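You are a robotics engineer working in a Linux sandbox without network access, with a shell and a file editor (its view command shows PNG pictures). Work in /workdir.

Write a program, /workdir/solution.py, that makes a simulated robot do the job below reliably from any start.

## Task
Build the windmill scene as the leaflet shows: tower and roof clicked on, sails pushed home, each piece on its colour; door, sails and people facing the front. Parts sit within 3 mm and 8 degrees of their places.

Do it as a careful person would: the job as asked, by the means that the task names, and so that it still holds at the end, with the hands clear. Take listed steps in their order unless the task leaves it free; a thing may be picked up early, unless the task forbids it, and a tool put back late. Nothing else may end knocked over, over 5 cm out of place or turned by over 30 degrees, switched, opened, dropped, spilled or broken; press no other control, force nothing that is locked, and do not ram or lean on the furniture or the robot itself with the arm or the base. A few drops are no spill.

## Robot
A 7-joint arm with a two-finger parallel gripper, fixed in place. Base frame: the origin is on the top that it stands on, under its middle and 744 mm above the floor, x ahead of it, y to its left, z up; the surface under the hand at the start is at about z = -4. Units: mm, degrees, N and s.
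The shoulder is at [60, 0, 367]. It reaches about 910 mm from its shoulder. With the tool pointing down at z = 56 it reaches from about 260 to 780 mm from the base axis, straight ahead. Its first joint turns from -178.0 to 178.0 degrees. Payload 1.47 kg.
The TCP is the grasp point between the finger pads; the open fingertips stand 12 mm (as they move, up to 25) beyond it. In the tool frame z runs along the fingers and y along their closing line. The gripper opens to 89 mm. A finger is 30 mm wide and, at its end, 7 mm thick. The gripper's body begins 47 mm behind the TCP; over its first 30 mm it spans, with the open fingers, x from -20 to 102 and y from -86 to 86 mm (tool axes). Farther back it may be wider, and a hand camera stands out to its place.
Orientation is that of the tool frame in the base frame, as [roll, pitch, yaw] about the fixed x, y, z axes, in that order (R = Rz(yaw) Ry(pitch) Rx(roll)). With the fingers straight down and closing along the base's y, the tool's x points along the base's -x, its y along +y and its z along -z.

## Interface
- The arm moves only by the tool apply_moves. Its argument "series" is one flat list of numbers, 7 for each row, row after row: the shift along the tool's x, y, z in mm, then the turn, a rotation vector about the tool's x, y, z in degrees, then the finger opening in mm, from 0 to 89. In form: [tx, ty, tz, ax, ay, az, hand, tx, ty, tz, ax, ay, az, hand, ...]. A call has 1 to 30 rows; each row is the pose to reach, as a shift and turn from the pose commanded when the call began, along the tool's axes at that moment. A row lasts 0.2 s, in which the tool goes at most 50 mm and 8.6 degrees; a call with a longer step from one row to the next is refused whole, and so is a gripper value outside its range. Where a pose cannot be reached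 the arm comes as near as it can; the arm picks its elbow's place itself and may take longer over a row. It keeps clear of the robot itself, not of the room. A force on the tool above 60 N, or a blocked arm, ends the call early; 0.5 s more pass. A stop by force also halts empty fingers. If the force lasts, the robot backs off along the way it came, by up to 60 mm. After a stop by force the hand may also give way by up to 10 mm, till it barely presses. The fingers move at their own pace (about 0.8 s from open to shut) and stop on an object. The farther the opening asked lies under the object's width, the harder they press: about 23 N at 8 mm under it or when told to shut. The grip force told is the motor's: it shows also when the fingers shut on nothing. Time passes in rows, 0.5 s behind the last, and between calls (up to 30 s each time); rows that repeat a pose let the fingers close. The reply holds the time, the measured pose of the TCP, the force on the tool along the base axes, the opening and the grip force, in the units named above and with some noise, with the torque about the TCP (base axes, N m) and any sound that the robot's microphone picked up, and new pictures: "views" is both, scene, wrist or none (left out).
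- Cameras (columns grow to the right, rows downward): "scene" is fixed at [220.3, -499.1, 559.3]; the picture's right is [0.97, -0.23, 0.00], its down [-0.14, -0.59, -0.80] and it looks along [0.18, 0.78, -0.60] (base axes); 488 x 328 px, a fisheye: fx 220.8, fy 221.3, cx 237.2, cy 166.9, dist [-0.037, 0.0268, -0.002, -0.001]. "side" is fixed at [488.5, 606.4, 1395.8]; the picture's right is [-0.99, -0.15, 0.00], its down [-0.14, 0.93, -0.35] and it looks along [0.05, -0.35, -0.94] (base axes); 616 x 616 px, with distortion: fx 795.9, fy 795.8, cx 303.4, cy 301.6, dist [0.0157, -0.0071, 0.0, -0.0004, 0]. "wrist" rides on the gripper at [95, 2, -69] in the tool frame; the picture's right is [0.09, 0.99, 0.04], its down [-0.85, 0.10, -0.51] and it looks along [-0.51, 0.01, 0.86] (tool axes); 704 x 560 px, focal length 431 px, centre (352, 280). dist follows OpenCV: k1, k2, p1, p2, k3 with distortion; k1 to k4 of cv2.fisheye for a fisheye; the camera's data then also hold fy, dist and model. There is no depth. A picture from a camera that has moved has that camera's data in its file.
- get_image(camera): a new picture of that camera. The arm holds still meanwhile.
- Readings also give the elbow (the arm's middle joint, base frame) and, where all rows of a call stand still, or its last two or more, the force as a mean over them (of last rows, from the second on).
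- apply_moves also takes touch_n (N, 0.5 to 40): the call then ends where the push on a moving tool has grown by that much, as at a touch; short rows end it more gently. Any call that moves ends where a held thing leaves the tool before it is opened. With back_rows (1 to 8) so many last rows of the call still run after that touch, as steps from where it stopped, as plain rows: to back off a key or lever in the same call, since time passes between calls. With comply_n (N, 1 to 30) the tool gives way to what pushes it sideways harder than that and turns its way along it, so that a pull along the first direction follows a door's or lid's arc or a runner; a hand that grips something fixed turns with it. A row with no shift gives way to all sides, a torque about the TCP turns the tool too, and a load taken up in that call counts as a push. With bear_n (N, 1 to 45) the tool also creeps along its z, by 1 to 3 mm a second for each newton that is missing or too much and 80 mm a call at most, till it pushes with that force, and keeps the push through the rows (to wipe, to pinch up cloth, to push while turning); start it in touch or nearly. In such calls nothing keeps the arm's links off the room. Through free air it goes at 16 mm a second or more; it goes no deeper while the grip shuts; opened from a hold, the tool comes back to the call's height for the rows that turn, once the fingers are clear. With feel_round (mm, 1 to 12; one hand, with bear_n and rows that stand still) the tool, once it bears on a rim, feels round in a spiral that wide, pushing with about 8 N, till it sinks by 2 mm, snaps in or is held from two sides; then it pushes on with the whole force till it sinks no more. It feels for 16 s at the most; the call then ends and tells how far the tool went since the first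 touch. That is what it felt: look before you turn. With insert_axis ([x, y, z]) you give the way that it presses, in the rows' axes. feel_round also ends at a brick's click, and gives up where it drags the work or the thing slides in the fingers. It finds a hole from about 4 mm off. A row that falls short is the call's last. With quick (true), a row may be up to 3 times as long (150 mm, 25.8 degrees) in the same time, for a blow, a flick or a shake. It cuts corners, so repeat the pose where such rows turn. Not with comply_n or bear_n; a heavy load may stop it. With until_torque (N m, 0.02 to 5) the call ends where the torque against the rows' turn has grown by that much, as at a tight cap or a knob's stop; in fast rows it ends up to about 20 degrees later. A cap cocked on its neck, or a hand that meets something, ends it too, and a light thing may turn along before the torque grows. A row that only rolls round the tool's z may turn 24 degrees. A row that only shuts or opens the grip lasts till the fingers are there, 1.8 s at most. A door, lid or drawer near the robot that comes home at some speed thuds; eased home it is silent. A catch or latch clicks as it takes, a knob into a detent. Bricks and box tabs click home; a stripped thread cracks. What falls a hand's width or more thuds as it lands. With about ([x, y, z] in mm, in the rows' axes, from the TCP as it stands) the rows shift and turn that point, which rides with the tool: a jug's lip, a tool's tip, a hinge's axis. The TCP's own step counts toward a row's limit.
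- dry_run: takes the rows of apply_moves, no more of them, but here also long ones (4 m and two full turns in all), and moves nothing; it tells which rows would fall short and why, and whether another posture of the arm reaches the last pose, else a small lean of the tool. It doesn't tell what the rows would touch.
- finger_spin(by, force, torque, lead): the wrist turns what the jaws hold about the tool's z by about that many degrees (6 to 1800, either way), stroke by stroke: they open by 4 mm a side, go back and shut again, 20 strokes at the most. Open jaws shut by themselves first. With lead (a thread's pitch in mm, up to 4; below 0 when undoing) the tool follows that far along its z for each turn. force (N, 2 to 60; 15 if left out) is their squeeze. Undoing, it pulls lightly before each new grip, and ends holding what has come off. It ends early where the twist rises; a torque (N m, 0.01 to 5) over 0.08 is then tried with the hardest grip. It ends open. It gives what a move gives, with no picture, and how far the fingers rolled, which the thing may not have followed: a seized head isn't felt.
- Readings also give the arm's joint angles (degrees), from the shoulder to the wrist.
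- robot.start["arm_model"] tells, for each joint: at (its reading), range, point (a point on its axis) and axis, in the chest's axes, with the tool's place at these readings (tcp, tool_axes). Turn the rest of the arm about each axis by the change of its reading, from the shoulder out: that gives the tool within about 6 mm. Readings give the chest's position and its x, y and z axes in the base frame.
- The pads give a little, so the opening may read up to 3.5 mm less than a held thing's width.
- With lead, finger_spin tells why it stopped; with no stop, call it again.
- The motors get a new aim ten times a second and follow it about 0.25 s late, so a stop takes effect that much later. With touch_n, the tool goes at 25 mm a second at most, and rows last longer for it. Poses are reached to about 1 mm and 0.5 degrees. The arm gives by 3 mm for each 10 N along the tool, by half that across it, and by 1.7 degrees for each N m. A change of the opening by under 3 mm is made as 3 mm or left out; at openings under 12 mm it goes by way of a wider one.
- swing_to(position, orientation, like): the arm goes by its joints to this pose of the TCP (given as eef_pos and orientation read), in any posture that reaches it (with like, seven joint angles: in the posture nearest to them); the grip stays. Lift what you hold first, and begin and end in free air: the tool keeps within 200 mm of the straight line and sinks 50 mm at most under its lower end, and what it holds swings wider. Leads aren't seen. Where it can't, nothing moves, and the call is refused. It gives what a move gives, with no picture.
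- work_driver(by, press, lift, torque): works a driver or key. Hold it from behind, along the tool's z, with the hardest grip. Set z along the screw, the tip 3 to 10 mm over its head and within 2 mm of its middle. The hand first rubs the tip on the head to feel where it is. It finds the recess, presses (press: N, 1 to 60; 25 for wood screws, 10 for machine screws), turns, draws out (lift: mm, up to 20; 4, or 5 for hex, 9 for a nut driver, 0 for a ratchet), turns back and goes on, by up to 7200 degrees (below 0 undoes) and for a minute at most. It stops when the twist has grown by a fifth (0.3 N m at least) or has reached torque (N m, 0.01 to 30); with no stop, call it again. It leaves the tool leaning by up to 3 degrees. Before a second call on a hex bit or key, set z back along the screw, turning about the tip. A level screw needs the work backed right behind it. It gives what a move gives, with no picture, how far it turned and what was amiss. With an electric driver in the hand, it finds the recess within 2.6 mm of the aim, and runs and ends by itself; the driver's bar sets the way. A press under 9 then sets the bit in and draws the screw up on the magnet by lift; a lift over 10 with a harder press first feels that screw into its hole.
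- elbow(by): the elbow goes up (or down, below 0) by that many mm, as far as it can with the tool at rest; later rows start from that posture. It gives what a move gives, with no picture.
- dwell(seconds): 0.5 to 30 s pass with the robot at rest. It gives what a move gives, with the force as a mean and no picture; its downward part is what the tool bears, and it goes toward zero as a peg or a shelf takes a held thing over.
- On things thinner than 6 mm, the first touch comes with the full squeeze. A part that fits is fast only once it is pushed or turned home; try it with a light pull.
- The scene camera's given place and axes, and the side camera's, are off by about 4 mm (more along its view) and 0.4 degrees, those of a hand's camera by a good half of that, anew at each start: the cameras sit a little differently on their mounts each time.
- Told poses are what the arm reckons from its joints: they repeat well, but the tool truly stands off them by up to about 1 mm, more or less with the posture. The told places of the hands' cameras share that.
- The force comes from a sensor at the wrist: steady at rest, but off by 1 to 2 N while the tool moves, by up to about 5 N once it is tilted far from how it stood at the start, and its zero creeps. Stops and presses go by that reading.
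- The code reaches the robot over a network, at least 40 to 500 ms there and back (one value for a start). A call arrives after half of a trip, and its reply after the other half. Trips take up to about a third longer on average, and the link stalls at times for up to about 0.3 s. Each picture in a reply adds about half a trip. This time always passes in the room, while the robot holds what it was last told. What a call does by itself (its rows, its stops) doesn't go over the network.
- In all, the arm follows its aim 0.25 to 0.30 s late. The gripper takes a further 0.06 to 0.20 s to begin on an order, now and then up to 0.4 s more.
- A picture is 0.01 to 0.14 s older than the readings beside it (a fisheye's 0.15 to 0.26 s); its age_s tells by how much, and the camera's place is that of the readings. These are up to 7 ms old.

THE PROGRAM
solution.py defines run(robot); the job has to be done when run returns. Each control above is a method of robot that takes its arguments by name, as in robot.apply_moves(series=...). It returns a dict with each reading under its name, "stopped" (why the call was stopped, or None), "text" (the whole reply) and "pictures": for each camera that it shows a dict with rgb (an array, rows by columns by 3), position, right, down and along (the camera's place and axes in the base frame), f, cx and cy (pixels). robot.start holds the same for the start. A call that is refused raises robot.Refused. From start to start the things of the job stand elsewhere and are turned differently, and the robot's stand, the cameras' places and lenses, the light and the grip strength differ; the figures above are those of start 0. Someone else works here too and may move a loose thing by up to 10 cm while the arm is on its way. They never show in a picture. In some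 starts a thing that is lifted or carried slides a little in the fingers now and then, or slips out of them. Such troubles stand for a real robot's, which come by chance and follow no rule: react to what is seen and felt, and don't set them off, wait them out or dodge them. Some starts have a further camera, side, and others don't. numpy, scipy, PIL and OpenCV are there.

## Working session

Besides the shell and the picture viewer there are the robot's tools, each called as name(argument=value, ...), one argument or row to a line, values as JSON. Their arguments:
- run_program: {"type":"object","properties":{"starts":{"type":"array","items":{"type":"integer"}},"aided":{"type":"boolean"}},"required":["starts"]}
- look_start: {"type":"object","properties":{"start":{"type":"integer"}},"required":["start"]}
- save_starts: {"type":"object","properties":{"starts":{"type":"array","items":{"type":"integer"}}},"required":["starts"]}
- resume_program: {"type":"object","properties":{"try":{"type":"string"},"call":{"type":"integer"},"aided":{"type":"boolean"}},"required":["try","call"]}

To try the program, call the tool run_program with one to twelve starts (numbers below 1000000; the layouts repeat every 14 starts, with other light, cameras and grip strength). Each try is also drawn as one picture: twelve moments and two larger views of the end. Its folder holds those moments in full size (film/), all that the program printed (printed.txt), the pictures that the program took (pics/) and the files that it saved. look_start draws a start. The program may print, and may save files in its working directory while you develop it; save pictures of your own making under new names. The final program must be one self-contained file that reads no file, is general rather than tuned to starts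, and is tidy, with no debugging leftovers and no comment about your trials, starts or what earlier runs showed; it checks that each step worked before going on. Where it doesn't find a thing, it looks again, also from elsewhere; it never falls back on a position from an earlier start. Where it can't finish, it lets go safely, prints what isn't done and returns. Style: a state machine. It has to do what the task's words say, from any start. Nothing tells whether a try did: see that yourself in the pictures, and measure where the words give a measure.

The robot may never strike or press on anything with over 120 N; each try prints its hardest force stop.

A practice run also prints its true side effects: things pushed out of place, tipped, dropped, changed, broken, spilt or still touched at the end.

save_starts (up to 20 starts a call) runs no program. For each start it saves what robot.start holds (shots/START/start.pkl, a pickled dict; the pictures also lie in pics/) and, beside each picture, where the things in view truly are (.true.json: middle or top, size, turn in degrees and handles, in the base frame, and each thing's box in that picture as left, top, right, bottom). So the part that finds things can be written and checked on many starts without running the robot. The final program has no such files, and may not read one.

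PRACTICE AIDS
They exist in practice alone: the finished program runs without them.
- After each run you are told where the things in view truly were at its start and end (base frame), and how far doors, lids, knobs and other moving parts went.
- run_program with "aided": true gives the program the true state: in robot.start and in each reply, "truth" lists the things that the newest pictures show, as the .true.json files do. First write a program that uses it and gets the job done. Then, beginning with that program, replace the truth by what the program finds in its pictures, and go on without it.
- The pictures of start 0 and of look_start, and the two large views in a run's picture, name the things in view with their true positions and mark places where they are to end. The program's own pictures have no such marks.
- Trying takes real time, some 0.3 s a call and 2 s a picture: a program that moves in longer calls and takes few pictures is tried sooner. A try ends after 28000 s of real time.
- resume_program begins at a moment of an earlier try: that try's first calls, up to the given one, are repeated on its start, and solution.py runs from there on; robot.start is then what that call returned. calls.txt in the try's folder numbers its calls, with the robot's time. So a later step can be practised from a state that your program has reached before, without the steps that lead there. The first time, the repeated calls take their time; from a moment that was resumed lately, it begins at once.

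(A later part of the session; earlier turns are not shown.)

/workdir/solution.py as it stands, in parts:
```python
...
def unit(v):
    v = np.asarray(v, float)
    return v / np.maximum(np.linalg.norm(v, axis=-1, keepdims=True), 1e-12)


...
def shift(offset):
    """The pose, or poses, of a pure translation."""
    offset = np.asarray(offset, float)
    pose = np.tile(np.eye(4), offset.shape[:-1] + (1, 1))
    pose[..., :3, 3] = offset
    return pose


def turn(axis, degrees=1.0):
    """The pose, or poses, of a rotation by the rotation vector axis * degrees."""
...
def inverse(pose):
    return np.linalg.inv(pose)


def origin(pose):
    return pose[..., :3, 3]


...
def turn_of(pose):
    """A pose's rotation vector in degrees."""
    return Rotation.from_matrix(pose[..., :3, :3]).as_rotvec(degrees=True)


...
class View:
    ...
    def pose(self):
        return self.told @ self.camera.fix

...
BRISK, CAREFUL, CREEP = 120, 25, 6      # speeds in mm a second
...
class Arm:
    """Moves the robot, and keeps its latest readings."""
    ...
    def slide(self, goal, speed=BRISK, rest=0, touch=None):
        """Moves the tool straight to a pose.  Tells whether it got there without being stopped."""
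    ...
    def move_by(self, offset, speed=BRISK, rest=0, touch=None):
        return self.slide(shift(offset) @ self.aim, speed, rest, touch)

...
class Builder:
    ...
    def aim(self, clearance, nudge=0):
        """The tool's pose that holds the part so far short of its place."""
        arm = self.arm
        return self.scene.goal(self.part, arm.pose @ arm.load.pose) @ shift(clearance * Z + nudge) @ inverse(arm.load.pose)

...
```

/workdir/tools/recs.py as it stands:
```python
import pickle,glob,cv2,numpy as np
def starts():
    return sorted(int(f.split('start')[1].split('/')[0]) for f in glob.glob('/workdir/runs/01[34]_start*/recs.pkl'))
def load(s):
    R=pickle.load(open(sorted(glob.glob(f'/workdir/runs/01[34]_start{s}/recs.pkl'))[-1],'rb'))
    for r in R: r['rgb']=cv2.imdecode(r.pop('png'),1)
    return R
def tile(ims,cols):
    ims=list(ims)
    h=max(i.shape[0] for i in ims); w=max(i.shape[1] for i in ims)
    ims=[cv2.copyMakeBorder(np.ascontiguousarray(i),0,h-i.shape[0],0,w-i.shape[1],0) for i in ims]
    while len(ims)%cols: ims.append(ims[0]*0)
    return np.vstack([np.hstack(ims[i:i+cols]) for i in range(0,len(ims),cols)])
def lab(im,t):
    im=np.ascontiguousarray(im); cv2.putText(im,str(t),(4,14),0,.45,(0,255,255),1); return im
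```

```bash
cd /workdir && grep -v -e "^  pic" -e posture -e "search " runs/015_start23/log.txt | cut -c1-200 | head -230
```

```text
== MAP None call 0 t 0 cpu 1
   hill 0.74 scale 1.730 [486.4 142.2  -5.6] -128.8 fix [-0.1 -0.4 -7.1] [-0.   0.1 -0.2]
   hill 0.64 scale 1.744 [486.3 142.4  -6.8] -128.5 fix [-0.7  1.2 -8.1] [ 0.2  0.4 -0.3]
== INSPECT tower call 41 t 38 cpu 8
== PICK tower call 51 t 46 cpu 9
   grip cost 3.0 pitch 60 aside 13 h 38 spin 15 [ 88.   36.8 -34.4 117.8 -27.4  20.6  90.1]
   confirm_place tower 1 q 0.80 [-1.6 -0.4  0. ] [ 0.  0. -0.]  ERR [-2.1 -0.4  1.2] yaw 85.0 tilt 91.3/91
    61 apply_moves [-39.8  -2.3  65.9   0.1   0.    0.   69.6] at [426.4, 432.0, 31.8] F [0.2, 0.3, 0.5] w 70.0  
   gripped 56.3 24.4 of 57.6
== PARK tower call 67 t 59 cpu 10
   measure_load tower 1 q 0.82 [1.2 0.  0.3] [-0.2 -0.1 -0.4]  ERR [-2.3 -0.3  2.4] yaw 101.8 tilt 91.7/91
    76 apply_moves [10.5 -0.   5.9 -0.  -0.  -0.   0. ] at [277.0, 389.8, 88.2] F [-0.5, 0.2, -0.7] w 56.3  
    77 apply_moves [17.4 -0.1  9.8 -0.  -0.  -0.   0. ] at [277.3, 390.2, 81.2] F [-0.5, 0.1, 0.5] w 56.3 stopped in row 9: the force on the tool changed by as much as was aske 
== INSPECT tower call 79 t 73 cpu 10
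   find_front tower 2 q 0.66 [-0. -0.  0.] [ 0.  0. -0.]  ERR [0.3 0.1 2. ] yaw 0.1 tilt 0.0/0
== PICK tower call 89 t 80 cpu 11
   grip cost 1.0 pitch -0 aside -0 h 38 spin 180 [ 60.3  11.9  -0.  130.8  -0.   37.3  24.1]
   confirm_place tower 1 q 0.68 [-0.5 -0.3  0. ] [ 0. -0.  0.]  ERR [-0.2 -0.2  2. ] yaw 0.1 tilt 0.0/0
    98 apply_moves [-0.4  0.1 76.4 -0.3  0.   0.2 69.6] at [286.6, 396.7, 80.3] F [0.1, -0.2, 0.4] w 70.0  
   gripped 56.3 24.8 of 57.6
== SEAT tower call 102 t 90 cpu 11
   measure_load tower 1 q 0.45 [-0.  -0.1  1.5] [-0.  -0.   0.1]  ERR [-0.6  0.1  2.7] yaw 0.3 tilt 0.3/0
   refit hill 1 q 0.73 [ 0.7  0.8 -0.4] [-0.   0.  -0.1]  ERR [ 0.5 -0.6  2.4] yaw 0.4 tilt 0.0/0
    107 apply_moves [-0.5  0.4 65.2  0.2 -0.1 -0.   0. ] at [553.2, 169.2, 116.9] F [0.27, -0.16, -1.15] w 56.3  
    108 apply_moves [ 0.1  0.8  0.2 -0.4  0.1  0.5  0. ] at [555.0, 168.5, 117.3] F [0.16, -0.26, -0.78] w 56.3  
    109 apply_moves [-0.4 -1.   0.6  0.1  0.3 -0.   0. ] at [553.7, 168.7, 116.4] F [0.09, -0.19, -0.84] w 56.3  
   measure_load tower 1 q 0.44 [-0.   0.2 -0. ] [-0. -0.  0.]  ERR [-0.   0.2  3.2] yaw 0.3 tilt 0.5/0
   refit hill 2 q 0.64 [ 0.3 -0.2 -0. ] [-0.  0.  0.]  ERR [ 0.2 -0.8  2.4] yaw 0.4 tilt 0.0/0
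    111 apply_moves [-0.1  0.   9.6  0.3 -0.2 -0.1  0. ] at [553.5, 168.8, 106.6] F [0.3, -0.27, -0.85] w 56.3  
    112 apply_moves [-0.   0.3 -0.2 -0.2 -0.3 -0.1  0. ] at [553.4, 168.6, 107.3] F [0.09, -0.38, -0.75] w 56.3  
    113 apply_moves [ 0.2  0.2  0.5  0.1  0.4 -0.1  0. ] at [554.4, 168.4, 106.7] F [0.19, -0.23, -0.66] w 56.3  
    114 apply_moves [-0. -0. 21.  0. -0.  0.  0.] at [554.0, 168.4, 103.4] F [0.0, -0.4, -1.0] w 56.3 stopped in row 6: the force on the tool changed by as much as was aske 
   measure_load tower 1 q 0.44 [-0.6 -0.1  0. ] [-0.  -0.3 -0. ]  ERR [-1.  -0.5  2.4] yaw 0.3 tilt 0.8/0
   refit hill 2 q 0.57 [ 0.3 -0.2  0.2] [-0.  0.  0.]  ERR [-0.2 -0.9  2.5] yaw 0.4 tilt 0.0/0
    116 apply_moves [ 0.  0. -4.  0. -0.  0.  0.] at [553.9, 168.5, 106.8] F [0.2, -0.3, -1.0] w 56.3  
    117 apply_moves [ 0.3 -0.5 -0.7 -0.2 -0.6 -0.1  0. ] at [554.0, 169.1, 107.9] F [0.11, -0.29, -0.76] w 56.3  
    118 apply_moves [-0.2 -0.2  0.4  0.1  0.1 -0.1  0. ] at [553.6, 169.1, 107.4] F [0.08, -0.26, -0.91] w 56.3  
    119 apply_moves [ 0.2 -0.1 21.   0.   0.  -0.   0. ] at [553.4, 168.8, 94.1] F [0.0, -0.4, 0.2] w 56.3 stopped in row 13: the force on the tool changed by as much as was ask 
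    120 apply_moves [-0.  0.  0. -0.  0. -0.  0.] at [553.4, 168.8, 94.1] F [-0.06, -0.38, 0.2] w 56.3  
    121 apply_moves [-0. -0.  0. -0.  0. -0.  0.] at [553.4, 168.8, 94.1] F [-0.02, -0.37, 0.25] w 56.3  
    122 apply_moves [-0.   0.   0.  -0.   0.  -0.  69.6] at [553.4, 168.8, 94.0] F [0.09, -0.31, 0.38] w 69.5  
    123 apply_moves [ -0.1   0.1 -88.5  -0.    0.5  -0.   69.6] at [554.0, 169.8, 182.7] F [0.1, -0.1, 0.2] w 69.5  
== CHECK tower call 123 t 114 cpu 12
   refit hill 2 q 0.59 [-0.7 -0.5 -0.1] [ 0.  0. -0.]  ERR [-0.1 -0.1  2.4] yaw 0.4 tilt 0.0/0
   measure_seated tower 2 q 0.49 [-0.5 -0.1 -0.3] [-0.3  0.1 -0.1]  ERR [-0.4  0.3  2.1] yaw 0.2 tilt 0.2/0
   SITS tower True [0.1 0.1 2.3] [-0.2  0.1 -0.3]
== PRESS tower call 129 t 118 cpu 12
    130 apply_moves [-0.  -0.   0.   0.   0.   0.  38.4] at [595.7, 232.8, 164.9] F [0.38, -0.22, 0.33] w 38.1  
   refit hill 1 q 0.49 [-0.9  1.  -0.3] [-0.  0. -0.]  ERR [ 1.2 -0.1  2.2] yaw 0.4 tilt 0.0/0
   refit tower 1 q 0.50 [0.9 0.  0.4] [0.  0.  0.3]  ERR [ 0.4 -0.2  2.2] yaw 0.5 tilt 0.0/0
    133 apply_moves [ 0.2  0.1 38.4 -0.1  0.   0.  38.4] at [553.7, 169.9, 169.3] F [0.39, -0.24, 0.12] w 38.1  
    134 apply_moves [-0.4 -0.1 -1.  -0.2  0.1 -0.1 38.4] at [553.6, 169.7, 170.7] F [0.12, -0.2, 0.59] w 38.1  
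    135 apply_moves [-0.2 -0.1  0.4  0.2 -0.3 -0.1 38.4] at [553.4, 169.3, 170.7] F [0.05, -0.25, 0.42] w 38.1  
    136 apply_moves [ 0.1 -0.  24.  -0.   0.  -0.  38.4] at [553.5, 169.6, 156.2] F [0.1, -0.3, 1.0] w 38.1 stopped in row 15: the force on the tool changed by as much as was ask 
    137 apply_moves [-0.   0.   2.  -0.   0.  -0.  38.4] at [553.8, 169.9, 156.1] F [-0.7, -0.5, 4.1] w 38.1  
    138 apply_moves [-0.1 -0.1  2.  -0.   0.  -0.  38.4] at [553.9, 169.9, 156.0] F [-1.3, -0.8, 7.2] w 38.5  
    139 apply_moves [-0.1 -0.3  2.  -0.   0.  -0.  38.4] at [554.3, 169.9, 156.1] F [-2.3, -1.2, 10.4] w 38.7  
    140 apply_moves [-0.3 -0.4  2.  -0.   0.  -0.  38.4] at [554.7, 169.8, 156.0] F [-2.9, -1.1, 13.5] w 38.7  
    141 apply_moves [-0.3 -0.6  2.  -0.   0.  -0.  38.4] at [554.6, 169.6, 156.0] F [-3.0, -0.9, 15.3] w 39.2  
    142 apply_moves [-0.2 -0.6  2.  -0.   0.  -0.  38.4] at [554.6, 170.1, 155.9] F [-3.0, -1.2, 18.0] w 39.2  
    143 apply_moves [-0.3 -0.6  2.  -0.   0.  -0.  38.4] at [552.7, 169.5, 155.4] F [-5.9, -1.3, 22.3] w 33.7  snap
    144 apply_moves [  1.4   2.8 -66.1   0.1   0.2   0.1  38.4] at [553.4, 169.5, 207.9] F [0.0, -0.3, 0.5] w 38.7  
== CHECK tower call 144 t 133 cpu 13
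   refit hill 2 q 0.56 [ 0.8 -0.6 -0.3] [ 0.  -0.   0.1]  ERR [ 0.3 -0.3  1.9] yaw 0.5 tilt 0.0/0
   measure_seated tower 2 q 0.48 [-0.4 -0.1 -1.7] [-0.2  0.1 -0.5]  ERR [-0.4 -0.1  2.2] yaw 0.1 tilt 0.2/0
   SITS tower True [0.5 0.1 1. ] [-0.2  0.1 -0.4]
== INSPECT roof call 150 t 138 cpu 13
   find_front roof 3 q 0.68 [ 0.9  0.5 -0. ] [-0.  -0.  -2.5]  ERR [-0.   0.4  1.6] yaw 0.9 tilt 0.0/0
== PICK roof call 162 t 147 cpu 14
   grip cost 1.0 pitch -0 aside -0 h 11 spin 120 [ 33.7  46.3  -0.   83.9  -0.   49.7 -53.1]
   confirm_place roof 1 q 0.79 [ 0.3 -0.   0. ] [-0. -0.  0.]  ERR [0.3 0.4 1.6] yaw 0.9 tilt 0.0/0
    171 apply_moves [-0.   0.2 77.1  0.4 -0.1  0.  73. ] at [589.8, 353.4, 32.4] F [0.2, -0.3, 0.8] w 72.8  
   gripped 60.1 24.5 of 61.0
== SEAT roof call 177 t 160 cpu 15
   measure_load roof 1 q 0.52 [-0.   0.1  2.1] [ 0.  -2.5  0. ]  ERR [0.3 0.5 3.7] yaw 0.4 tilt 2.5/0
   refit hill 1 q 0.73 [1.1 0.1 0.3] [ 0.  -0.  -0.2]  ERR [-0.4 -1.3  2.2] yaw 0.3 tilt 0.0/0
   refit tower 1 q 0.47 [-0.4 -0.4 -0.1] [ 0. -0.  0.]  ERR [-1.1 -0.5  2.4] yaw -0.1 tilt 0.0/0
    181 apply_moves [ 0.1 -0.2 67.5  0.2 -2.4  0.1  0. ] at [553.7, 168.6, 184.5] F [0.34, -0.1, -0.24] w 60.1  
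    182 apply_moves [ 0.3  0.3 -0.3  0.  -0.1  0.1  0. ] at [553.8, 168.6, 184.7] F [0.16, -0.23, -0.06] w 60.1  
    183 apply_moves [ 0.2  0.3 -0.1  0.  -0.1  0.1  0. ] at [554.4, 167.9, 185.5] F [0.23, -0.26, -0.06] w 60.1  
   measure_load roof 1 q 0.52 [-0.  0.  0.] [-0.   0.5  0. ]  ERR [ 0.9 -0.1  3.9] yaw 1.0 tilt 0.3/2
   refit hill 2 q 0.64 [-0.4  0.1 -0.3] [ 0.  -0.   0.1]  ERR [-0.  -1.1  1.9] yaw 0.4 tilt 0.0/0
   refit tower 2 q 0.48 [0.3 0.  0.3] [ 0. -0. -0.]  ERR [-0.9 -0.4  2.4] yaw -0.0 tilt 0.0/0
    185 apply_moves [-0.  -0.3 10.7 -0.   0.5 -0.4  0. ] at [554.0, 168.3, 174.2] F [0.13, -0.25, 0.1] w 60.1  
    186 apply_moves [-0.1 -0.  -0.6 -0.3  0.2  0.2  0. ] at [553.9, 169.0, 175.2] F [0.27, -0.34, 0.01] w 60.1  
    187 apply_moves [ 0.1  0.7  0.4 -0.  -0.1 -0.4  0. ] at [553.5, 167.2, 174.8] F [0.14, -0.3, -0.09] w 60.1  
    188 apply_moves [ 0.8 -0.  19.5  0.   0.  -0.   0. ] at [554.5, 168.4, 166.9] F [1.7, 0.4, -0.6] w 60.1 stopped in row 9: the force on the tool changed by as much as was aske 
   measure_load roof 1 q 0.47 [ 0.4  0.  -0. ] [ 0.   2.2 -0.1]  ERR [1.1 0.3 6.4] yaw 0.5 tilt 1.9/2
   refit hill 2 q 0.59 [-0.6  0.1  0.4] [ 0. -0.  0.]  ERR [ 0.4 -0.7  2.3] yaw 0.4 tilt 0.0/0
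   refit tower 2 q 0.51 [0.1 0.3 0.1] [ 0. -0.  0.]  ERR [-0.3 -0.3  3. ] yaw -0.0 tilt 0.0/0
    190 apply_moves [-0.3  0.  -7.9  0.   0.  -0.   0. ] at [553.6, 168.0, 176.4] F [0.2, -0.5, -0.1] w 60.1  
    191 apply_moves [ 0.  -0.6  4.   0.1  2.1  0.   0. ] at [553.5, 168.9, 172.3] F [0.25, -0.26, 0.02] w 60.1  
    192 apply_moves [ 0.1  0.3 -0.1  0.1  0.1  0.   0. ] at [554.2, 168.1, 171.8] F [0.25, -0.22, -0.04] w 60.1  
    193 apply_moves [-0.8 -0.4 -0.6  0.1  0.2  0.   0. ] at [553.1, 168.6, 172.6] F [0.17, -0.24, -0.04] w 60.1  
    194 apply_moves [-0.1  0.1 19.5  0.   0.   0.   0. ] at [553.3, 168.5, 162.5] F [0.5, 0.0, 0.8] w 60.1 stopped in row 11: the force on the tool changed by as much as was ask 
   measure_load roof 1 q 0.41 [ 1.8  0.3 -0. ] [ 0.   0.5 -0. ]  ERR [ 2.9 -0.5  9.8] yaw 0.4 tilt 0.3/1
   measure_load roof 1 q 0.70 [ 5.5 -0.1  8. ] [-0.1  4.2  0.1]  ERR [-1.2 -0.2  3.2] yaw 0.5 tilt 2.1/1
   refit hill 2 q 0.59 [ 0.1 -0.  -0.1] [ 0. -0. -0.]  ERR [ 0.3 -0.7  2.2] yaw 0.4 tilt 0.0/0
   refit tower 2 q 0.52 [-0.  -0.1 -0. ] [ 0.  -0.   0.1]  ERR [-0.4 -0.3  2.9] yaw 0.1 tilt 0.0/0
    196 apply_moves [ 0.  -0.  -9.9  0.   0.   0.   0. ] at [552.7, 168.3, 172.3] F [0.6, -0.3, -0.2] w 60.1  
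    197 apply_moves [ 2.9 -0.5 -3.4 -0.1 -2.   0.1  0. ] at [555.6, 168.5, 175.9] F [0.12, -0.21, -0.02] w 60.1  
    198 apply_moves [ 0.6  0.  19.5 -0.   0.  -0.   0. ] at [555.7, 168.6, 170.2] F [-0.3, -0.4, 0.8] w 60.1 stopped in row 7: the force on the tool changed by as much as was aske 
    199 apply_moves [-0.2 -0.  -5.5 -0.   0.  -0.   0. ] at [556.1, 169.3, 176.1] F [0.2, -0.3, -0.1] w 60.1  
    200 apply_moves [-0.9  2.1  0.4  0.2  0.   0.1  0. ] at [554.9, 166.8, 175.4] F [0.27, -0.45, -0.14] w 60.1  
    201 apply_moves [-0.2 -0.6 -0.3  0.2  0.   0.1  0. ] at [554.4, 167.0, 175.7] F [0.18, -0.3, 0.03] w 60.1  
    202 apply_moves [ 0.4 -0.5 -0.1 -0.6  0.  -0.4  0. ] at [555.0, 167.7, 175.5] F [0.32, -0.4, -0.1] w 60.1  
    203 apply_moves [ 0.6 -0.1 19.5 -0.  -0.  -0.   0. ] at [555.3, 168.1, 169.9] F [0.2, -0.4, 0.0] w 60.1 stopped in row 8: the force on the tool changed by as much as was aske 
    204 apply_moves [-0.2  0.  -5.8 -0.  -0.  -0.   0. ] at [554.9, 167.9, 176.4] F [0.3, -0.4, -0.2] w 60.1  
    205 apply_moves [1.2 0.5 0.6 0.2 0.  0.1 0. ] at [555.6, 167.0, 175.7] F [0.22, -0.33, 0.0] w 60.1  
    206 apply_moves [ 0.4 -0.3 -0.1  0.2  0.   0.1  0. ] at [556.7, 167.6, 175.4] F [0.24, -0.39, -0.02] w 60.1  
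    207 apply_moves [-0.6  0.5 -0.3  0.2  0.   0.1  0. ] at [555.4, 167.1, 176.1] F [0.15, -0.35, -0.08] w 60.1  
    208 apply_moves [ 0.5  0.1 19.5 -0.  -0.  -0.   0. ] at [555.7, 167.4, 170.8] F [-0.2, 0.3, 0.4] w 60.1 stopped in row 7: the force on the tool changed by as much as was aske 
    209 apply_moves [-0.1 -0.  -4.9 -0.  -0.  -0.   0. ] at [556.2, 166.4, 175.9] F [-0.1, -0.2, -0.1] w 60.1  
    210 apply_moves [ 0.3 -1.8  0.1 -0.2 -0.4  0.1  0. ] at [556.3, 168.5, 175.7] F [0.3, -0.5, -0.17] w 60.1  
    211 apply_moves [ 0.5  0.3 -0.1  0.1  0.  -0.4  0. ] at [556.8, 168.0, 175.4] F [0.28, -0.43, -0.3] w 60.1  
    212 apply_moves [-0.  -0.1 -0.3 -0.2  0.4  0.1  0. ] at [556.7, 168.2, 176.3] F [0.09, -0.3, -0.28] w 60.1  
    213 apply_moves [ 0.5 -0.  19.5  0.  -0.   0.   0. ] at [557.2, 168.4, 171.7] F [-0.2, -0.5, 0.5] w 60.1 stopped in row 6: the force on the tool changed by as much as was aske 
    214 apply_moves [-0.1  0.  -4.1  0.  -0.   0.   0. ] at [556.9, 168.5, 175.6] F [0.2, -0.3, -0.1] w 60.1  
    215 apply_moves [-0.7 -0.7 -0.1  0.2  0.   0.1  0. ] at [556.6, 169.3, 176.1] F [0.19, -0.29, -0.17] w 60.1  
    216 apply_moves [-0.2  0.1  0.4 -0.2 -0.3  0.1  0. ] at [556.5, 169.3, 175.7] F [0.14, -0.47, -0.06] w 60.1  
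    217 apply_moves [ 0.5 -0.  19.5  0.   0.  -0.   0. ] at [556.3, 169.3, 171.2] F [-0.3, -0.4, 0.8] w 60.1 stopped in row 6: the force on the tool changed by as much as was aske 
    218 apply_moves [-0.1  0.  -4.5  0.   0.  -0.   0. ] at [556.1, 169.0, 175.9] F [0.1, -0.3, -0.2] w 60.1  
    219 apply_moves [-1.  -0.3  0.2  0.1  0.  -0.4  0. ] at [555.6, 170.1, 175.5] F [0.22, -0.39, -0.12] w 60.1  
    220 apply_moves [-0.3  0.7 -0.2  0.2  0.   0.1  0. ] at [555.1, 168.5, 175.3] F [0.33, -0.3, -0.15] w 60.1  
    221 apply_moves [-0.1 -0.9 -0.4 -0.2 -0.3  0.1  0. ] at [554.7, 169.4, 176.2] F [0.27, -0.26, -0.11] w 60.1  
    222 apply_moves [ 0.6 -0.  19.5 -0.  -0.   0.   0. ] at [555.0, 168.9, 162.4] F [-0.5, -0.8, 1.1] w 60.1 stopped in row 15: the force on the tool changed by as much as was ask 
    223 apply_moves [-0.1  0.1  0.  -0.  -0.   0.   0. ] at [554.6, 169.2, 162.3] F [0.34, -1.84, 0.63] w 60.1  
    224 apply_moves [ 0.1  0.3 -0.  -0.  -0.   0.   0. ] at [554.6, 169.1, 162.4] F [0.32, -1.71, 0.65] w 60.1  
    225 apply_moves [ 0.  0.  0. -0. -0.  0. 73.] at [554.6, 169.1, 162.3] F [0.2, -0.52, 0.52] w 72.8  
    226 apply_moves [ -3.4   1.  -89.8   0.1   1.6  -0.1  73. ] at [553.5, 168.8, 251.8] F [0.4, -0.9, 0.3] w 72.8  
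== CHECK roof call 226 t 204 cpu 16
   refit hill 2 q 0.53 [-0.3 -0.7 -1. ] [ 0.  0. -0.]  ERR [ 0.  -0.   1.2] yaw 0.4 tilt 0.0/0
   refit tower 2 q 0.43 [ 0.1  0.3 -1.2] [-0.   0.   0.1]  ERR [-0.5  0.1  0.7] yaw 0.2 tilt 0.0/0
   measure_seated roof 2 q 0.66 [-0.4  1.2  0.8] [-0.3  0.4 -0. ]  ERR [-0.3  0.2  2.4] yaw 0.6 tilt 0.3/0
   SITS roof True [-0.1  0.2  1.9] [-0.3  0.2  0.2]
== PRESS roof call 231 t 208 cpu 16
    232 apply_moves [ 0.  -0.   0.   0.   0.   0.  20.1] at [578.3, 204.1, 237.5] F [0.49, -0.36, 0.45] w 20.5  
   refit hill 1 q 0.49 [-0.7  1.   0.2] [-0.  0.  0.]  ERR [ 1.3 -0.1  1.5] yaw 0.4 tilt 0.0/0
   refit tower 1 q 0.30 [-0.1 -0.7  0. ] [ 0.  0. -0.]  ERR [0.2 0.7 0.9] yaw 0.2 tilt 0.0/0
   refit roof 1 q 0.73 [ 1.1  0.4 -0.5] [-0.  0. -0.]  ERR [-0.  -0.2  2.1] yaw 0.6 tilt 0.0/0
    235 apply_moves [ 0.  -0.1 38.3  0.1 -0.2 -0.  20.1] at [553.3, 169.2, 220.4] F [0.32, -0.32, 0.45] w 20.5  
    236 apply_moves [ 0.3  0.2  0.1 -0.2  0.3 -0.  20.1] at [553.8, 169.7, 220.0] F [0.2, -0.3, 0.66] w 20.5  
    237 apply_moves [-0.4 -0.  -0.3  0.1 -0.2 -0.  20.1] at [553.8, 169.7, 220.0] F [0.18, -0.33, 0.6] w 20.5  
    238 apply_moves [ 0.   0.  24.   0.   0.   0.  20.1] at [553.4, 169.4, 205.0] F [-0.1, -0.5, 1.2] w 20.5 stopped in row 16: the force on the tool changed by as much as was ask 
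    239 apply_moves [-0.  -0.   2.   0.   0.   0.  20.1] at [553.8, 169.5, 204.8] F [-0.9, -1.0, 3.8] w 20.5  
    240 apply_moves [-0.2 -0.1  2.   0.   0.   0.  20.1] at [554.3, 169.2, 204.9] F [-1.0, -0.7, 6.6] w 20.9  
    241 apply_moves [-0.2 -0.2  2.   0.   0.   0.  20.1] at [554.6, 169.2, 204.8] F [-1.8, -1.0, 8.5] w 20.9  
    242 apply_moves [-0.3 -0.3  2.   0.   0.   0.  20.1] at [554.6, 169.2, 204.7] F [-2.2, -0.8, 11.3] w 20.9  
    243 apply_moves [-0.3 -0.4  2.   0.   0.   0.  20.1] at [554.9, 170.4, 204.0] F [-2.0, -1.0, 13.0] w 20.9  
    244 apply_moves [-0.3 -0.3  2.   0.   0.   0.  20.1] at [553.8, 170.1, 197.8] F [-0.1, 0.3, 7.9] w 29.9  snap
    245 apply_moves [  1.2   1.3 -65.3  -0.    0.1   0.   20.1] at [552.0, 169.3, 241.5] F [0.0, -0.2, 0.5] w 20.5 stopped in row 3: the held thing left the tool; the commanded pose is  
    246 apply_moves [  0.6   1.5 -16.8  -0.1   0.3   0.2  20.1] at [553.6, 169.3, 258.4] F [0.0, -0.4, 0.6] w 20.5  
== CHECK roof call 246 t 220 cpu 16
   refit hill 2 q 0.53 [ 1.5 -2.  -0.1] [ 0.   0.  -0.1]  ERR [-0.3 -0.   1.4] yaw 0.4 tilt 0.0/0
   refit tower 2 q 0.44 [ 0.2  0.9 -0.2] [-0.  0.  0.]  ERR [0.3 0.9 0.7] yaw 0.2 tilt 0.0/0
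   measure_seated roof 2 q 0.65 [-0.7 -0.4 -0.6] [-0.2  0.  -4.9]  ERR [0.3 0.7 2.3] yaw 0.6 tilt 0.2/0
   SITS roof False [0.2 0.1 0.9] [-0.2  0.  -4.7]
== INSPECT sails call 251 t 224 cpu 17
== PICK sails call 258 t 229 cpu 18
   grip cost 1.1 pitch -8 aside -2 h 32 spin -60 [28.9 57.4 -2.1 57.2 -3.8 59.4 40. ]
   confirm_place sails 1 q 0.60 [-1.  -0.6 -0. ] [-0. -0. -0.]  ERR [-1.4 -0.8  1.8] yaw 0.5 tilt 0.2/0
    266 apply_moves [-10.4  -0.2  75.1   0.   -0.   -0.   31.9] at [705.5, 318.6, 81.3] F [0.2, -0.4, 0.7] w 32.3  
   gripped 18.7 24.5 of 19.9
== SEAT sails call 270 t 240 cpu 18
   measure_load sails 1 q 0.33 [-0.   0.   2.7] [-0.   1.4  0.2]  ERR [-3.   2.7  0.5] yaw 33.3 tilt 90.5/89
   measure_load sails 1 q 0.24 [-0.7  0.8 -1.2] [-0.4  2.5 -1.8]  ERR [-6.8 -7.1  4.9] yaw 23.9 tilt 104.7/89
   refit hill 1 q 0.54 [ 0.6 -1.9  0.1] [ 0.  -0.   0.3]  ERR [-2.1  0.7  1.5] yaw 0.6 tilt 0.0/0
   refit tower 0 q 0.00 [0. 0. 0.] [0. 0. 0.]  ERR [-1.6  1.9  0.7] yaw 0.4 tilt 0.0/0
   refit roof 1 q 0.60 [ 0.5  2.2 -0.4] [ 0.   0.  -0.2]  ERR [-0.5 -0.1  2. ] yaw 0.7 tilt 0.0/0
    276 apply_moves [-7.  -0.8 39.7 -0.2  1.5  0.   0. ] at [462.9, 248.6, 146.6] F [0.38, 0.48, 0.47] w 18.7  
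    277 apply_moves [ 0.6 -0.2 -0.2  0.1 -0.1  0.4  0. ] at [462.6, 249.4, 145.8] F [0.17, 0.45, 0.35] w 18.7  
    278 apply_moves [-0.3  0.3  0.4 -0.2 -0.3 -0.2  0. ] at [463.2, 248.8, 146.5] F [0.23, 0.46, 0.41] w 18.7  
   measure_load sails 1 q 0.37 [-0.  -0.   0.1] [-0.  -0.2 -0. ]  ERR [-2.8  2.   0.5] yaw 19.7 tilt 90.0/89
   measure_load sails 1 q 0.27 [-4.8  0.3  0. ] [ 0.3 -8.7  1.4]  ERR [  1.3 -14.8   5.5] yaw 10.8 tilt 97.8/89
   refit hill 2 q 0.53 [-0.2 -0.3  0.2] [ 0.  -0.   0.1]  ERR [-2.2  1.1  1.6] yaw 0.7 tilt 0.0/0
   refit tower 1 q 0.44 [ 0.6  0.3 -0.2] [ 0.  -0.  -0.3]  ERR [-1.9  1.7  0.7] yaw 0.2 tilt 0.0/0
   refit roof 2 q 0.57 [-0.4 -0.6 -0. ] [-0.  0.  0.]  ERR [-1.   0.4  1.9] yaw 0.5 tilt 0.0/0
    280 apply_moves [-0.7 -0.1  8.9  0.1  0.  -0.1  0. ] at [470.0, 243.0, 145.6] F [0.3, 0.53, 0.37] w 18.7  
    281 apply_moves [-0.2  0.4 -0.   0.1  0.  -0.1  0. ] at [470.1, 243.1, 146.5] F [0.24, 0.53, 0.51] w 18.7  
    282 apply_moves [ 0.1 -0.5  0.   0.1  0.  -0.1  0. ] at [470.2, 243.1, 146.5] F [0.29, 0.52, 0.48] w 18.7  
    283 apply_moves [-7.4  0.3 46.8  0.  -0.  -0.   0. ] at [474.1, 239.7, 146.2] F [0.4, 0.5, 0.8] w 18.7 stopped in row 6: the force on the tool changed by as much as was aske 
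   measure_load sails 1 q 0.31 [ 0.7 -0.  -0. ] [-0. -0. -0.]  ERR [-3.7  3.4  0.7] yaw -14.7 tilt 89.9/89
   measure_load sails 1 q 0.23 [-2.   0.5 -3.6] [ 0.5  1.2 -0.2]  ERR [-4.8 -7.7  5. ] yaw -8.1 tilt 104.5/89
   refit hill 2 q 0.53 [ 0.3 -0.3  0.1] [ 0.  -0.   0.4]  ERR [-2.6  1.   1.7] yaw 1.0 tilt 0.0/0
   refit tower 2 q 0.44 [-0.1  0.7 -0.1] [ 0.  -0.  -0.4]  ERR [-2.9  1.7  0.7] yaw 0.2 tilt 0.0/0
   refit roof 2 q 0.54 [-0.1 -0.6  0.3] [-0.   0.   0.1]  ERR [-2.3  1.   2.2] yaw 0.6 tilt 0.0/0
    285 apply_moves [ 0.8 -0.  -5.2  0.  -0.  -0.   0. ] at [469.8, 243.9, 145.6] F [0.3, 0.5, 0.3] w 18.7  
    286 apply_moves [-1.7  0.4  1.1 -0.1  0.   0.3  0. ] at [470.2, 241.5, 146.7] F [0.31, 0.56, 0.42] w 18.7  
    287 apply_moves [ 0.4  0.2 -0.5  0.   0.1 -0.1  0. ] at [469.8, 242.3, 146.7] F [0.37, 0.56, 0.35] w 18.7  
    288 apply_moves [-7.4  0.2 46.8 -0.  -0.  -0.   0. ] at [498.7, 215.4, 146.4] F [0.6, 1.4, 0.0] w 18.7 stopped in row 28: the force on the tool changed by as much as was ask 
    289 apply_moves [ 0.2  0.   0.  -0.  -0.  -0.   0. ] at [498.7, 215.4, 146.4] F [0.97, 0.99, 0.21] w 18.7  
    290 apply_moves [ 0.1  0.   0.  -0.  -0.  -0.   0. ] at [498.7, 215.5, 146.4] F [0.98, 0.75, 0.36] w 18.7  
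    291 apply_moves [-0.   0.   0.  -0.  -0.  -0.  31.9] at [498.7, 215.5, 146.3] F [0.41, 0.57, 0.72] w 31.9  
    292 apply_moves [ 15.5   0.1 -88.3   0.2  -1.2  -0.2  31.9] at [433.8, 277.5, 146.0] F [0.5, 0.5, 0.6] w 31.9  
== CHECK sails call 292 t 265 cpu 19
   refit hill 2 q 0.61 [-0.7  3.5 -0.1] [ 0.  -0.  -0.7]  ERR [-0.5 -0.6  1.7] yaw 0.3 tilt 0.0/0
   refit tower 2 q 0.41 [-0.3 -0.6  0.2] [-0.   0.   0.2]  ERR [ 0.4 -0.1  0.8] yaw -0.3 tilt 0.0/0
   refit roof 2 q 0.59 [-0.2 -1.  -0.2] [-0. -0. -0.]  ERR [0.4 0.1 2. ] yaw 0.1 tilt 0.0/0
   measure_seated sails 2 q 0.24 [ 0.5 -0.7 -2.6] [-3.2 -1.  -1.2]  ERR [1.2 1.2 0.4] yaw 28.9 tilt 89.0/92
   LOST sails check
SETBACK check: the sails is not in its place
== RECOVER sails call 301 t 272 cpu 20
== SEARCH sails call 301 t 272 cpu 20
== SEARCH sails call 339 t 307 cpu 22
== SEARCH sails call 383 t 346 cpu 26
== SEARCH sails call 425 t 382 cpu 29
== SEARCH sails call 470 t 421 cpu 32
== SEARCH sails call 516 t 459 cpu 35
== SEARCH sails call 561 t 494 cpu 37
== INSPECT left cypress call 603 t 528 cpu 40
   LOST left cypress inspect
== SEARCH left cypress call 611 t 538 cpu 41
   LOST right cypress watch
   LOST shepherd watch
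== INSPECT left cypress call 679 t 596 cpu 48
   no route
   no route
== PICK left cypress call 684 t 600 cpu 49
   grip none
   grip none
SETBACK pick: there is no room to grip the left cypress
== RECOVER left cypress call 684 t 611 cpu 60
== INSPECT left cypress call 684 t 611 cpu 60
   no route
   no route
== PICK left cypress call 688 t 618 cpu 61
   grip none
   grip none
SETBACK pick: there is no room to grip the left cypress
== RECOVER left cypress call 688 t 629 cpu 72
```

```bash
cd /workdir && cat tools/dev.py tools/show.py tools/ed.py; grep -v -e "^  pic" -e posture -e "search " runs/015_start26/log.txt | cut -c1-200 | head -70
```

```text
import sys,time,pickle,glob,os
sys.path.insert(0,'/workdir/tools')
from recs import *
for _f in sorted(glob.glob('/workdir/src/*.py')): exec(compile(open(_f).read(),_f,'exec'))
np.set_printoptions(suppress=True,precision=2,linewidth=200)
def overlay(v,shape,frame,half=None,size=256,draw=True):
    idx,l,r=shape.outline_seen(origin(inverse(frame))); px=v.pixels(carry(frame,shape.edges.middle[idx]))
    c=(px.max(0)+px.min(0))/2; h=half or (px.max(0)-px.min(0)).max()/2+8; k=size/(2*h)
    A=np.array([[k,0,-k*(c[0]-h)],[0,k,-k*(c[1]-h)]])
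    im=cv2.warpAffine((255*np.clip((v.rgb*v.camera.gain)[:,:,::-1]/255,0,1)**.7).astype(np.uint8),A,(size,size),flags=cv2.INTER_CUBIC)
    if draw:
        for p in (px@A[:,:2].T+A[:,2])[v.shows(carry(frame,shape.edges.middle[idx]))]: cv2.circle(im,(int(p[0]*8),int(p[1]*8)),4,(0,255,255),-1,cv2.LINE_AA,3)
    return np.ascontiguousarray(im[::-1,::-1])
def truths(R):
    T=[]
    for r in R:
        for t in r['truth'] or []:
            if 'centre' not in t: continue
            same=[i for i,u in enumerate(T) if u['name']==t['name'] and (norm(np.subtract(u['centre'],t['centre']))<22 or any(w in t['name'] for w in ('figure','mill ','sail c','sack','well','hill')))]
            if same: T[same[0]]=t
            else: T.append(t)
    return T
def kind_of(name):
    for k in ('hill','tower','roof','cypress','sack','well','miller','shepherd','drummer','lavender seller','water carrier'):
        if k in name and any(w in name for w in('figure','mill ','clay','plaster')): return k
    if name=='sail cross': return 'sails'
class Cam: pass
def shapes():
    SH={'hill':Shape(hill_skins()),'tower':Shape(tower_skins()),'roof':Shape(roof_skins()),'sails':Shape(sails_skins()),'cypress':Shape(cypress_skins()),'sack':Shape(sack_skins()),'well':Shape(well_skins())}
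    SH.update({k:Shape(figure_skins(*v)) for k,v in FIGURES.items()}); return SH
def scene(s):
    st=pickle.load(open(f'/workdir/shots/{s}/start.pkl','rb')); cam=Camera(st); d=pickle.load(open(f'/workdir/tmp/scene{s}.pkl','rb'))
    cam.fix,cam.gain=d['fix'],d['gain']; S=Scene(cam)
    for k in ('scale','table','zone','open','walls','clutter'): setattr(S,k,d[k])
    S.hill.pose=d['hill']; S.hill.kind=hill_kind(S.scale); S.lay_out_parts()
    for p,q in zip(S.parts,d['poses']): p.pose=q
    return st,S
def truth_of(p,T):
    return min([t for t in T if kind_of(t['name'])==p.name.replace('left ','').replace('right ','')],key=lambda t:norm((p.middle-t['centre'])[:2]))
def rundir(s): return s if '_' in str(s) and os.path.isdir(str(s)) else sorted(glob.glob(f'/workdir/runs/{s}' if '_' in str(s) else f'/workdir/runs/*_start{s}'))[-1]
def pics(s,want=None):
    f=open(rundir(s)+'/views.pkl','rb'); out={}
    while True:
        try: p=pickle.load(f)
        except Exception: return out
        if want is None or p['n'] in want: p['rgb']=cv2.imdecode(p['jpg'],1)
        del p['jpg']; out[p['n']]=p
def view_of(p,ref=None):
    c=Cam(); r=ref or p; c.mount,c.fix,c.gain=r['mount'],r['fix'],r['gain']; return View(c,p,p['w'])
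# show.py run pics... [part=name] [size=N] [next] [plain]: overlay of known poses; with part: crop
from dev import *
a=sys.argv[2:]; o=dict(x.split('=') for x in a if '=' in x); ns=[n for x in a if x[0].isdigit() for n in (range(int(x.split('-')[0]),int(x.split('-')[-1])+1))]
P=pics(sys.argv[1],ns); last=P[max(P)]; K=part_kinds(last['scale']); K['hill']=hill_kind(last['scale']); ims=[]
for n in ns:
    p=P[n]; v=view_of(p,last); q=P.get(n+1,p) if 'next' in a else p; poses=dict(q['poses'])
    if p['load'] is not None: poses[p['part']]=(v.tool@(p['load'] if q['load'] is None else q['load']),False)
    if 'part' in o:
        nm=p['part'] if o['part']=='' else [k for k in K if k.startswith(o['part'])][0]; pose,seated=poses.get(nm) or p['poses'][nm]
        im=overlay(v,K[nm].seated if seated else K[nm].shape,inverse(v.pose)@pose,size=int(o.get('size',300)),draw='plain' not in a)
    else:
        im=np.ascontiguousarray((255*np.clip((v.rgb*v.camera.gain)[:,:,::-1]/255,0,1)**.7).astype(np.uint8))
        for nm,(pose,seated) in poses.items():
            sh=K[nm].seated if seated else K[nm].shape; fr=inverse(v.pose)@pose; pts=carry(fr,sh.edges.middle[sh.outline_seen(origin(inverse(fr)))[0]])
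            if 'plain' not in a:
                for px in v.pixels(pts[v.shows(pts)]): cv2.circle(im,(int(px[0]*8),int(px[1]*8)),4,(0,255,255),-1,cv2.LINE_AA,3)
        k=int(o.get('size',480))/im.shape[1]; im=cv2.resize(im[::-1,::-1],None,fx=k,fy=k,interpolation=cv2.INTER_AREA)
    ims.append(lab(im,n))
cv2.imwrite('/workdir/tmp/a.png',tile(ims,min(len(ims),int(o.get('cols',1500//ims[0].shape[1])))))
def sub(p,*pairs):
    p='/workdir/'+p; s=open(p).read()
    for a,b in pairs:
        assert s.count(a)==1,(p,a,s.count(a))
        s=s.replace(a,b)
    open(p,'w').write(s)
def cut(p,a,b,new):
    p='/workdir/'+p; s=open(p).read(); assert s.count(a)==1,(a,s.count(a)); i=s.index(a); j=s.index(b,i+1) if b else len(s)
    open(p,'w').write(s[:i]+new+s[j:])
== MAP None call 0 t 0 cpu 1
   hill 0.80 scale 1.667 [358.9 396.5  -7. ] -95.5 fix [ 1.7  0.9 -0.5] [ 0.3 -0.1 -0.1]
   hill 0.67 scale 1.672 [359.2 396.4  -9.1] -95.3 fix [ 0.6 -0.1  0.5] [ 0.4  0.1 -0.3]
== INSPECT tower call 43 t 45 cpu 8
== PICK tower call 51 t 51 cpu 8
   grip cost 3.3 pitch 60 aside 13 h 38 spin 135 [  51.1   29.1   10.9  115.7   15.3   61.6 -155.6]
   confirm_place tower 1 q 0.80 [-0.1 -0.1  0. ] [ 0. -0.  0.]  ERR [ 0.1 -0.5 -0.6] yaw 90.7 tilt 91.1/91
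    60 apply_moves [-39.5  -1.5  65.4  -0.2   0.3   0.   67.2] at [201.0, 396.1, 30.7] F [-0.3, -0.4, -1.0] w 67.0  
   gripped 54.4 27.8 of 55.2
== PARK tower call 66 t 68 cpu 10
   measure_load tower 1 q 0.71 [-4.8  0.  -1. ] [-0.3  1.9  0.3]  ERR [-0.5  0.2 -0.5] yaw -146.3 tilt 89.3/89
    74 apply_moves [10.2  0.   6.3 -0.   0.   0.   0. ] at [68.2, 490.0, 86.1] F [0.3, -0.5, -3.9] w 54.0  
    75 apply_moves [17.   0.  10.5 -0.   0.   0.   0. ] at [67.2, 490.3, 78.4] F [0.0, -0.3, -1.5] w 54.0 stopped in row 9: the force on the tool changed by as much as was aske 
== INSPECT tower call 77 t 83 cpu 11
== PICK tower call 102 t 106 cpu 12
   grip cost 1.0 pitch 8 aside 2 h 38 spin 0 [ 86.   19.4   2.7 119.3   6.1  47.5  37.7]
   no route
SETBACK pick: there is no clear way for the arm
== RECOVER tower call 103 t 108 cpu 12
== INSPECT tower call 103 t 108 cpu 12
   no route
   no route
   no route
== PICK tower call 133 t 136 cpu 14
   grip cost 1.4 pitch -8 aside -2 h 38 spin -60 [  86.    19.4    2.7  119.4    6.    47.3 -142.3]
   confirm_place tower 1 q 0.53 [ 0.1 -0.1  0. ] [-0.  0.  0.]  ERR [-0.1  0.4 -0.1] yaw -112.4 tilt 0.0/0
    142 apply_moves [-9.8 -0.5 75.4 -0.1 -0.1  0.1 67.2] at [55.1, 481.0, 76.8] F [0.0, -0.3, -0.2] w 67.7  
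   gripped 54.0 27.3 of 55.2
== PARK tower call 148 t 151 cpu 15
   measure_load tower 1 q 0.47 [1.  0.1 0.1] [-0.  -0.1 -1.3]  ERR [-0.5  0.1 -0.2] yaw -113.6 tilt 0.1/0
    156 apply_moves [-1.6  0.  11.9  0.   0.  -0.   0. ] at [151.7, 350.8, 84.6] F [-0.3, -0.4, -2.7] w 54.0  
    157 apply_moves [-2.7  0.1 19.8  0.   0.  -0.   0. ] at [151.8, 351.1, 77.1] F [-0.3, -0.7, -2.6] w 54.0 stopped in row 8: the force on the tool changed by as much as was aske 
== INSPECT tower call 159 t 166 cpu 15
   no route
   no route
   no route
   no route
   no route
   no route
   no route
   no route
== PICK tower call 173 t 180 cpu 18
   grip cost 1.4 pitch -8 aside -2 h 38 spin -60 [ 81.7  -0.5  -3.1 146.9 -11.1  38.2 130. ]
   confirm_place tower 1 q 0.58 [ 0.6 -0.2  0. ] [-0. -0.  0.]  ERR [ 0.6 -0.6  0. ] yaw -0.4 tilt 0.0/0
    181 apply_moves [-9.8  0.5 76.2  0.  -0.  -0.1 67.2] at [149.9, 350.6, 76.6] F [-0.3, -0.1, 0.1] w 67.7  
   gripped 54.4 27.6 of 55.2
== PARK tower call 185 t 192 cpu 18
   measure_load tower 1 q 0.60 [ 0.5  0.  -0.6] [-0.   0.   0.9]  ERR [ 0.1 -0.3  0.3] yaw 0.5 tilt 0.2/0
   no route
SETBACK park: there is no clear way for the arm
== RECOVER tower call 186 t 193 cpu 19
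== PARK tower call 187 t 195 cpu 19
   measure_load tower 1 q 0.59 [-0.  0. -0.] [-0.  0. -0.]  ERR [ 0.1 -0.3  0.2] yaw 0.5 tilt 0.2/0
   no route
SETBACK park: there is no clear way for the arm
== RECOVER tower call 188 t 196 cpu 19
== PARK tower call 189 t 197 cpu 19
   measure_load tower 1 q 0.59 [-0. -0. -0.] [ 0. -0.  0.]  ERR [ 0.1 -0.3  0.2] yaw 0.5 tilt 0.2/0
   no route
SETBACK park: there is no clear way for the arm
== RECOVER tower call 190 t 198 cpu 19
== PARK tower call 191 t 199 cpu 19
   measure_load tower 1 q 0.59 [0. 0. 0.] [-0.  0. -0.]  ERR [ 0.1 -0.3  0.2] yaw 0.5 tilt 0.2/0
   no route
SETBACK park: there is no clear way for the arm
== RECOVER tower call 192 t 200 cpu 20
== PARK tower call 193 t 202 cpu 20
   measure_load tower 1 q 0.59 [-0. -0. -0.] [ 0. -0.  0.]  ERR [ 0.1 -0.3  0.2] yaw 0.5 tilt 0.2/0
   no route
SETBACK park: there is no clear way for the arm
```

```bash
cd /workdir && cat > exp/e7.py <<'EOF'
def run(robot):
    import sys,pickle
    sys.stdout=open('log.txt','w',buffering=1); np.set_printoptions(suppress=True,precision=2,linewidth=200)
    arm=Arm(robot); rnd=np.random.default_rng(1); out=[]
    arm.move_by(10*Z,rest=2)
    def err():
        return np.r_[origin(arm.pose)-origin(arm.aim), turn_of(arm.pose@inverse(arm.aim))]
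    for size,rot,touch in [(0,0,None),(0.1,0,None),(0.25,0,None),(0.45,0,None),(0.9,0,None),(2,0,None),(5,0,None),(20,0,None),(0,0.1,None),(0,0.4,None),(0.45,0,3),(2,0,3),(8,0,3)]:
        E=[err()]
        for i in range(10):
            d=unit(rnd.normal(size=3))*size
            arm.slide(shift(d)@arm.aim@turn(unit(rnd.normal(size=3)),rot),speed=CREEP if touch else BRISK,rest=0 if touch else 2,touch=touch); E.append(err()); out.append((size,rot,touch,d,E[-1],arm.joints))
        E=np.array(E); print(size,rot,touch,'mean',E.mean(0),'std',E.std(0),'diff',np.diff(E,axis=0).std(0))
    r=robot.dwell(seconds=1); print(r['text']); print([k for k in r])
    for i in range(5): r=robot.apply_moves(series=[0,0,0,0,0,0,89]*4); print(r.get('mean force'),r['moment'])
    print(r['text'])
    pickle.dump(out,open('out.pkl','wb'))
EOF
cat src/00* src/40* src/45* exp/e7.py > solution.py
```

```text
(no output)
```

run_program(
  starts=[0,23],
  aided=true,
)

```text
start 0: the program ran to its end; ended at 169 s after 137 calls; force stops 0; side effects: none; picture: runs/016_start0/film.png
truly, at the start (base frame, mm): plaster hill middle [598.0, 98.0, 9.0], turned -137.0 degrees; sail cross middle [844.0, 283.0, 44.0], turned 41.0 degrees; clay cypress middle [428.0, -306.0, 57.0], turned -134.0 degrees; clay cypress middle [387.0, -175.0, 57.0], turned -144.0 degrees; brown shepherd figure middle [601.0, -93.0, 35.0], turned 136.0 degrees; red drummer figure middle [171.0, -75.0, 35.0], turned -166.0 degrees; clay well middle [402.0, 190.0, 13.0], turned 133.0 degrees; clay sack middle [432.0, -157.0, 21.0], turned 162.0 degrees; white miller figure middle [444.0, -77.0, 35.0], turned -90.0 degrees; purple lavender seller figure middle [504.0, 199.0, 35.0],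 turned 127.0 degrees; blue water carrier figure middle [450.0, 278.0, 35.0], turned 103.0 degrees; mill tower middle [573.0, 319.0, 27.0], turned -135.0 degrees; mill roof middle [507.0, 424.0, 34.0], turned 27.0 degrees
truly, at the end (base frame, mm): plaster hill middle [598.0, 98.0, 9.0], turned -137.0 degrees; sail cross middle [844.0, 283.0, 44.0], turned 41.0 degrees; clay cypress middle [428.0, -306.0, 57.0], turned -134.0 degrees; clay cypress middle [387.0, -175.0, 57.0], turned -144.0 degrees; brown shepherd figure middle [601.0, -93.0, 35.0], turned 136.0 degrees; red drummer figure middle [171.0, -75.0, 35.0], turned -166.0 degrees; clay well middle [402.0, 190.0, 13.0], turned 133.0 degrees; clay sack middle [432.0, -157.0, 21.0], turned 162.0 degrees; white miller figure middle [444.0, -77.0, 35.0], turned -90.0 degrees; purple lavender seller figure middle [504.0, 199.0, 35.0], turned 127.0 degrees; blue water carrier figure middle [450.0, 278.0, 35.0], turned 103.0 degrees; mill tower middle [573.0, 319.0, 27.0], turned -135.0 degrees; mill roof middle [507.0, 424.0, 34.0], turned 27.0 degrees

start 23: the program ran to its end; ended at 173 s after 137 calls; force stops 0; side effects: none; picture: runs/016_start23/film.png
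truly, at the start (base frame, mm): plaster hill middle [486.0, 142.0, 4.0], turned -129.0 degrees; sail cross middle [708.0, 319.0, 36.0], turned -131.0 degrees; clay cypress middle [364.0, -151.0, 48.0], turned -115.0 degrees; clay cypress middle [434.0, -291.0, 48.0], turned -123.0 degrees; brown shepherd figure middle [478.0, -103.0, 28.0], turned -54.0 degrees; red drummer figure middle [299.0, 276.0, 28.0], turned -119.0 degrees; clay well middle [210.0, 119.0, 7.0], turned 48.0 degrees; clay sack middle [336.0, 138.0, 15.0], turned 158.0 degrees; white miller figure middle [418.0, 329.0, 28.0], turned 94.0 degrees; purple lavender seller figure middle [293.0, -44.0, 28.0], turned -81.0 degrees; blue water carrier figure middle [320.0, 214.0, 28.0], turned 130.0 degrees; mill tower middle [453.0, 429.0, 20.0], turned 175.0 degrees; mill roof middle [589.0, 353.0, 27.0], turned -34.0 degrees; leaflet middle [714.0, 3.0, 115.0], turned -130.0 degrees
truly, at the end (base frame, mm): plaster hill middle [486.0, 142.0, 4.0], turned -129.0 degrees; sail cross middle [708.0, 319.0, 36.0], turned -131.0 degrees; clay cypress middle [364.0, -151.0, 48.0], turned -115.0 degrees; clay cypress middle [434.0, -291.0, 48.0], turned -123.0 degrees; brown shepherd figure middle [478.0, -103.0, 28.0], turned -54.0 degrees; red drummer figure middle [299.0, 276.0, 28.0], turned -119.0 degrees; clay well middle [210.0, 119.0, 7.0], turned 48.0 degrees; clay sack middle [336.0, 138.0, 15.0], turned 158.0 degrees; white miller figure middle [418.0, 329.0, 28.0], turned 94.0 degrees; purple lavender seller figure middle [293.0, -44.0, 28.0], turned -81.0 degrees; blue water carrier figure middle [320.0, 214.0, 28.0], turned 130.0 degrees; mill tower middle [453.0, 429.0, 20.0], turned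 175.0 degrees; mill roof middle [589.0, 353.0, 27.0], turned -34.0 degrees; leaflet middle [714.0, 3.0, 115.0], turned -130.0 degrees
```

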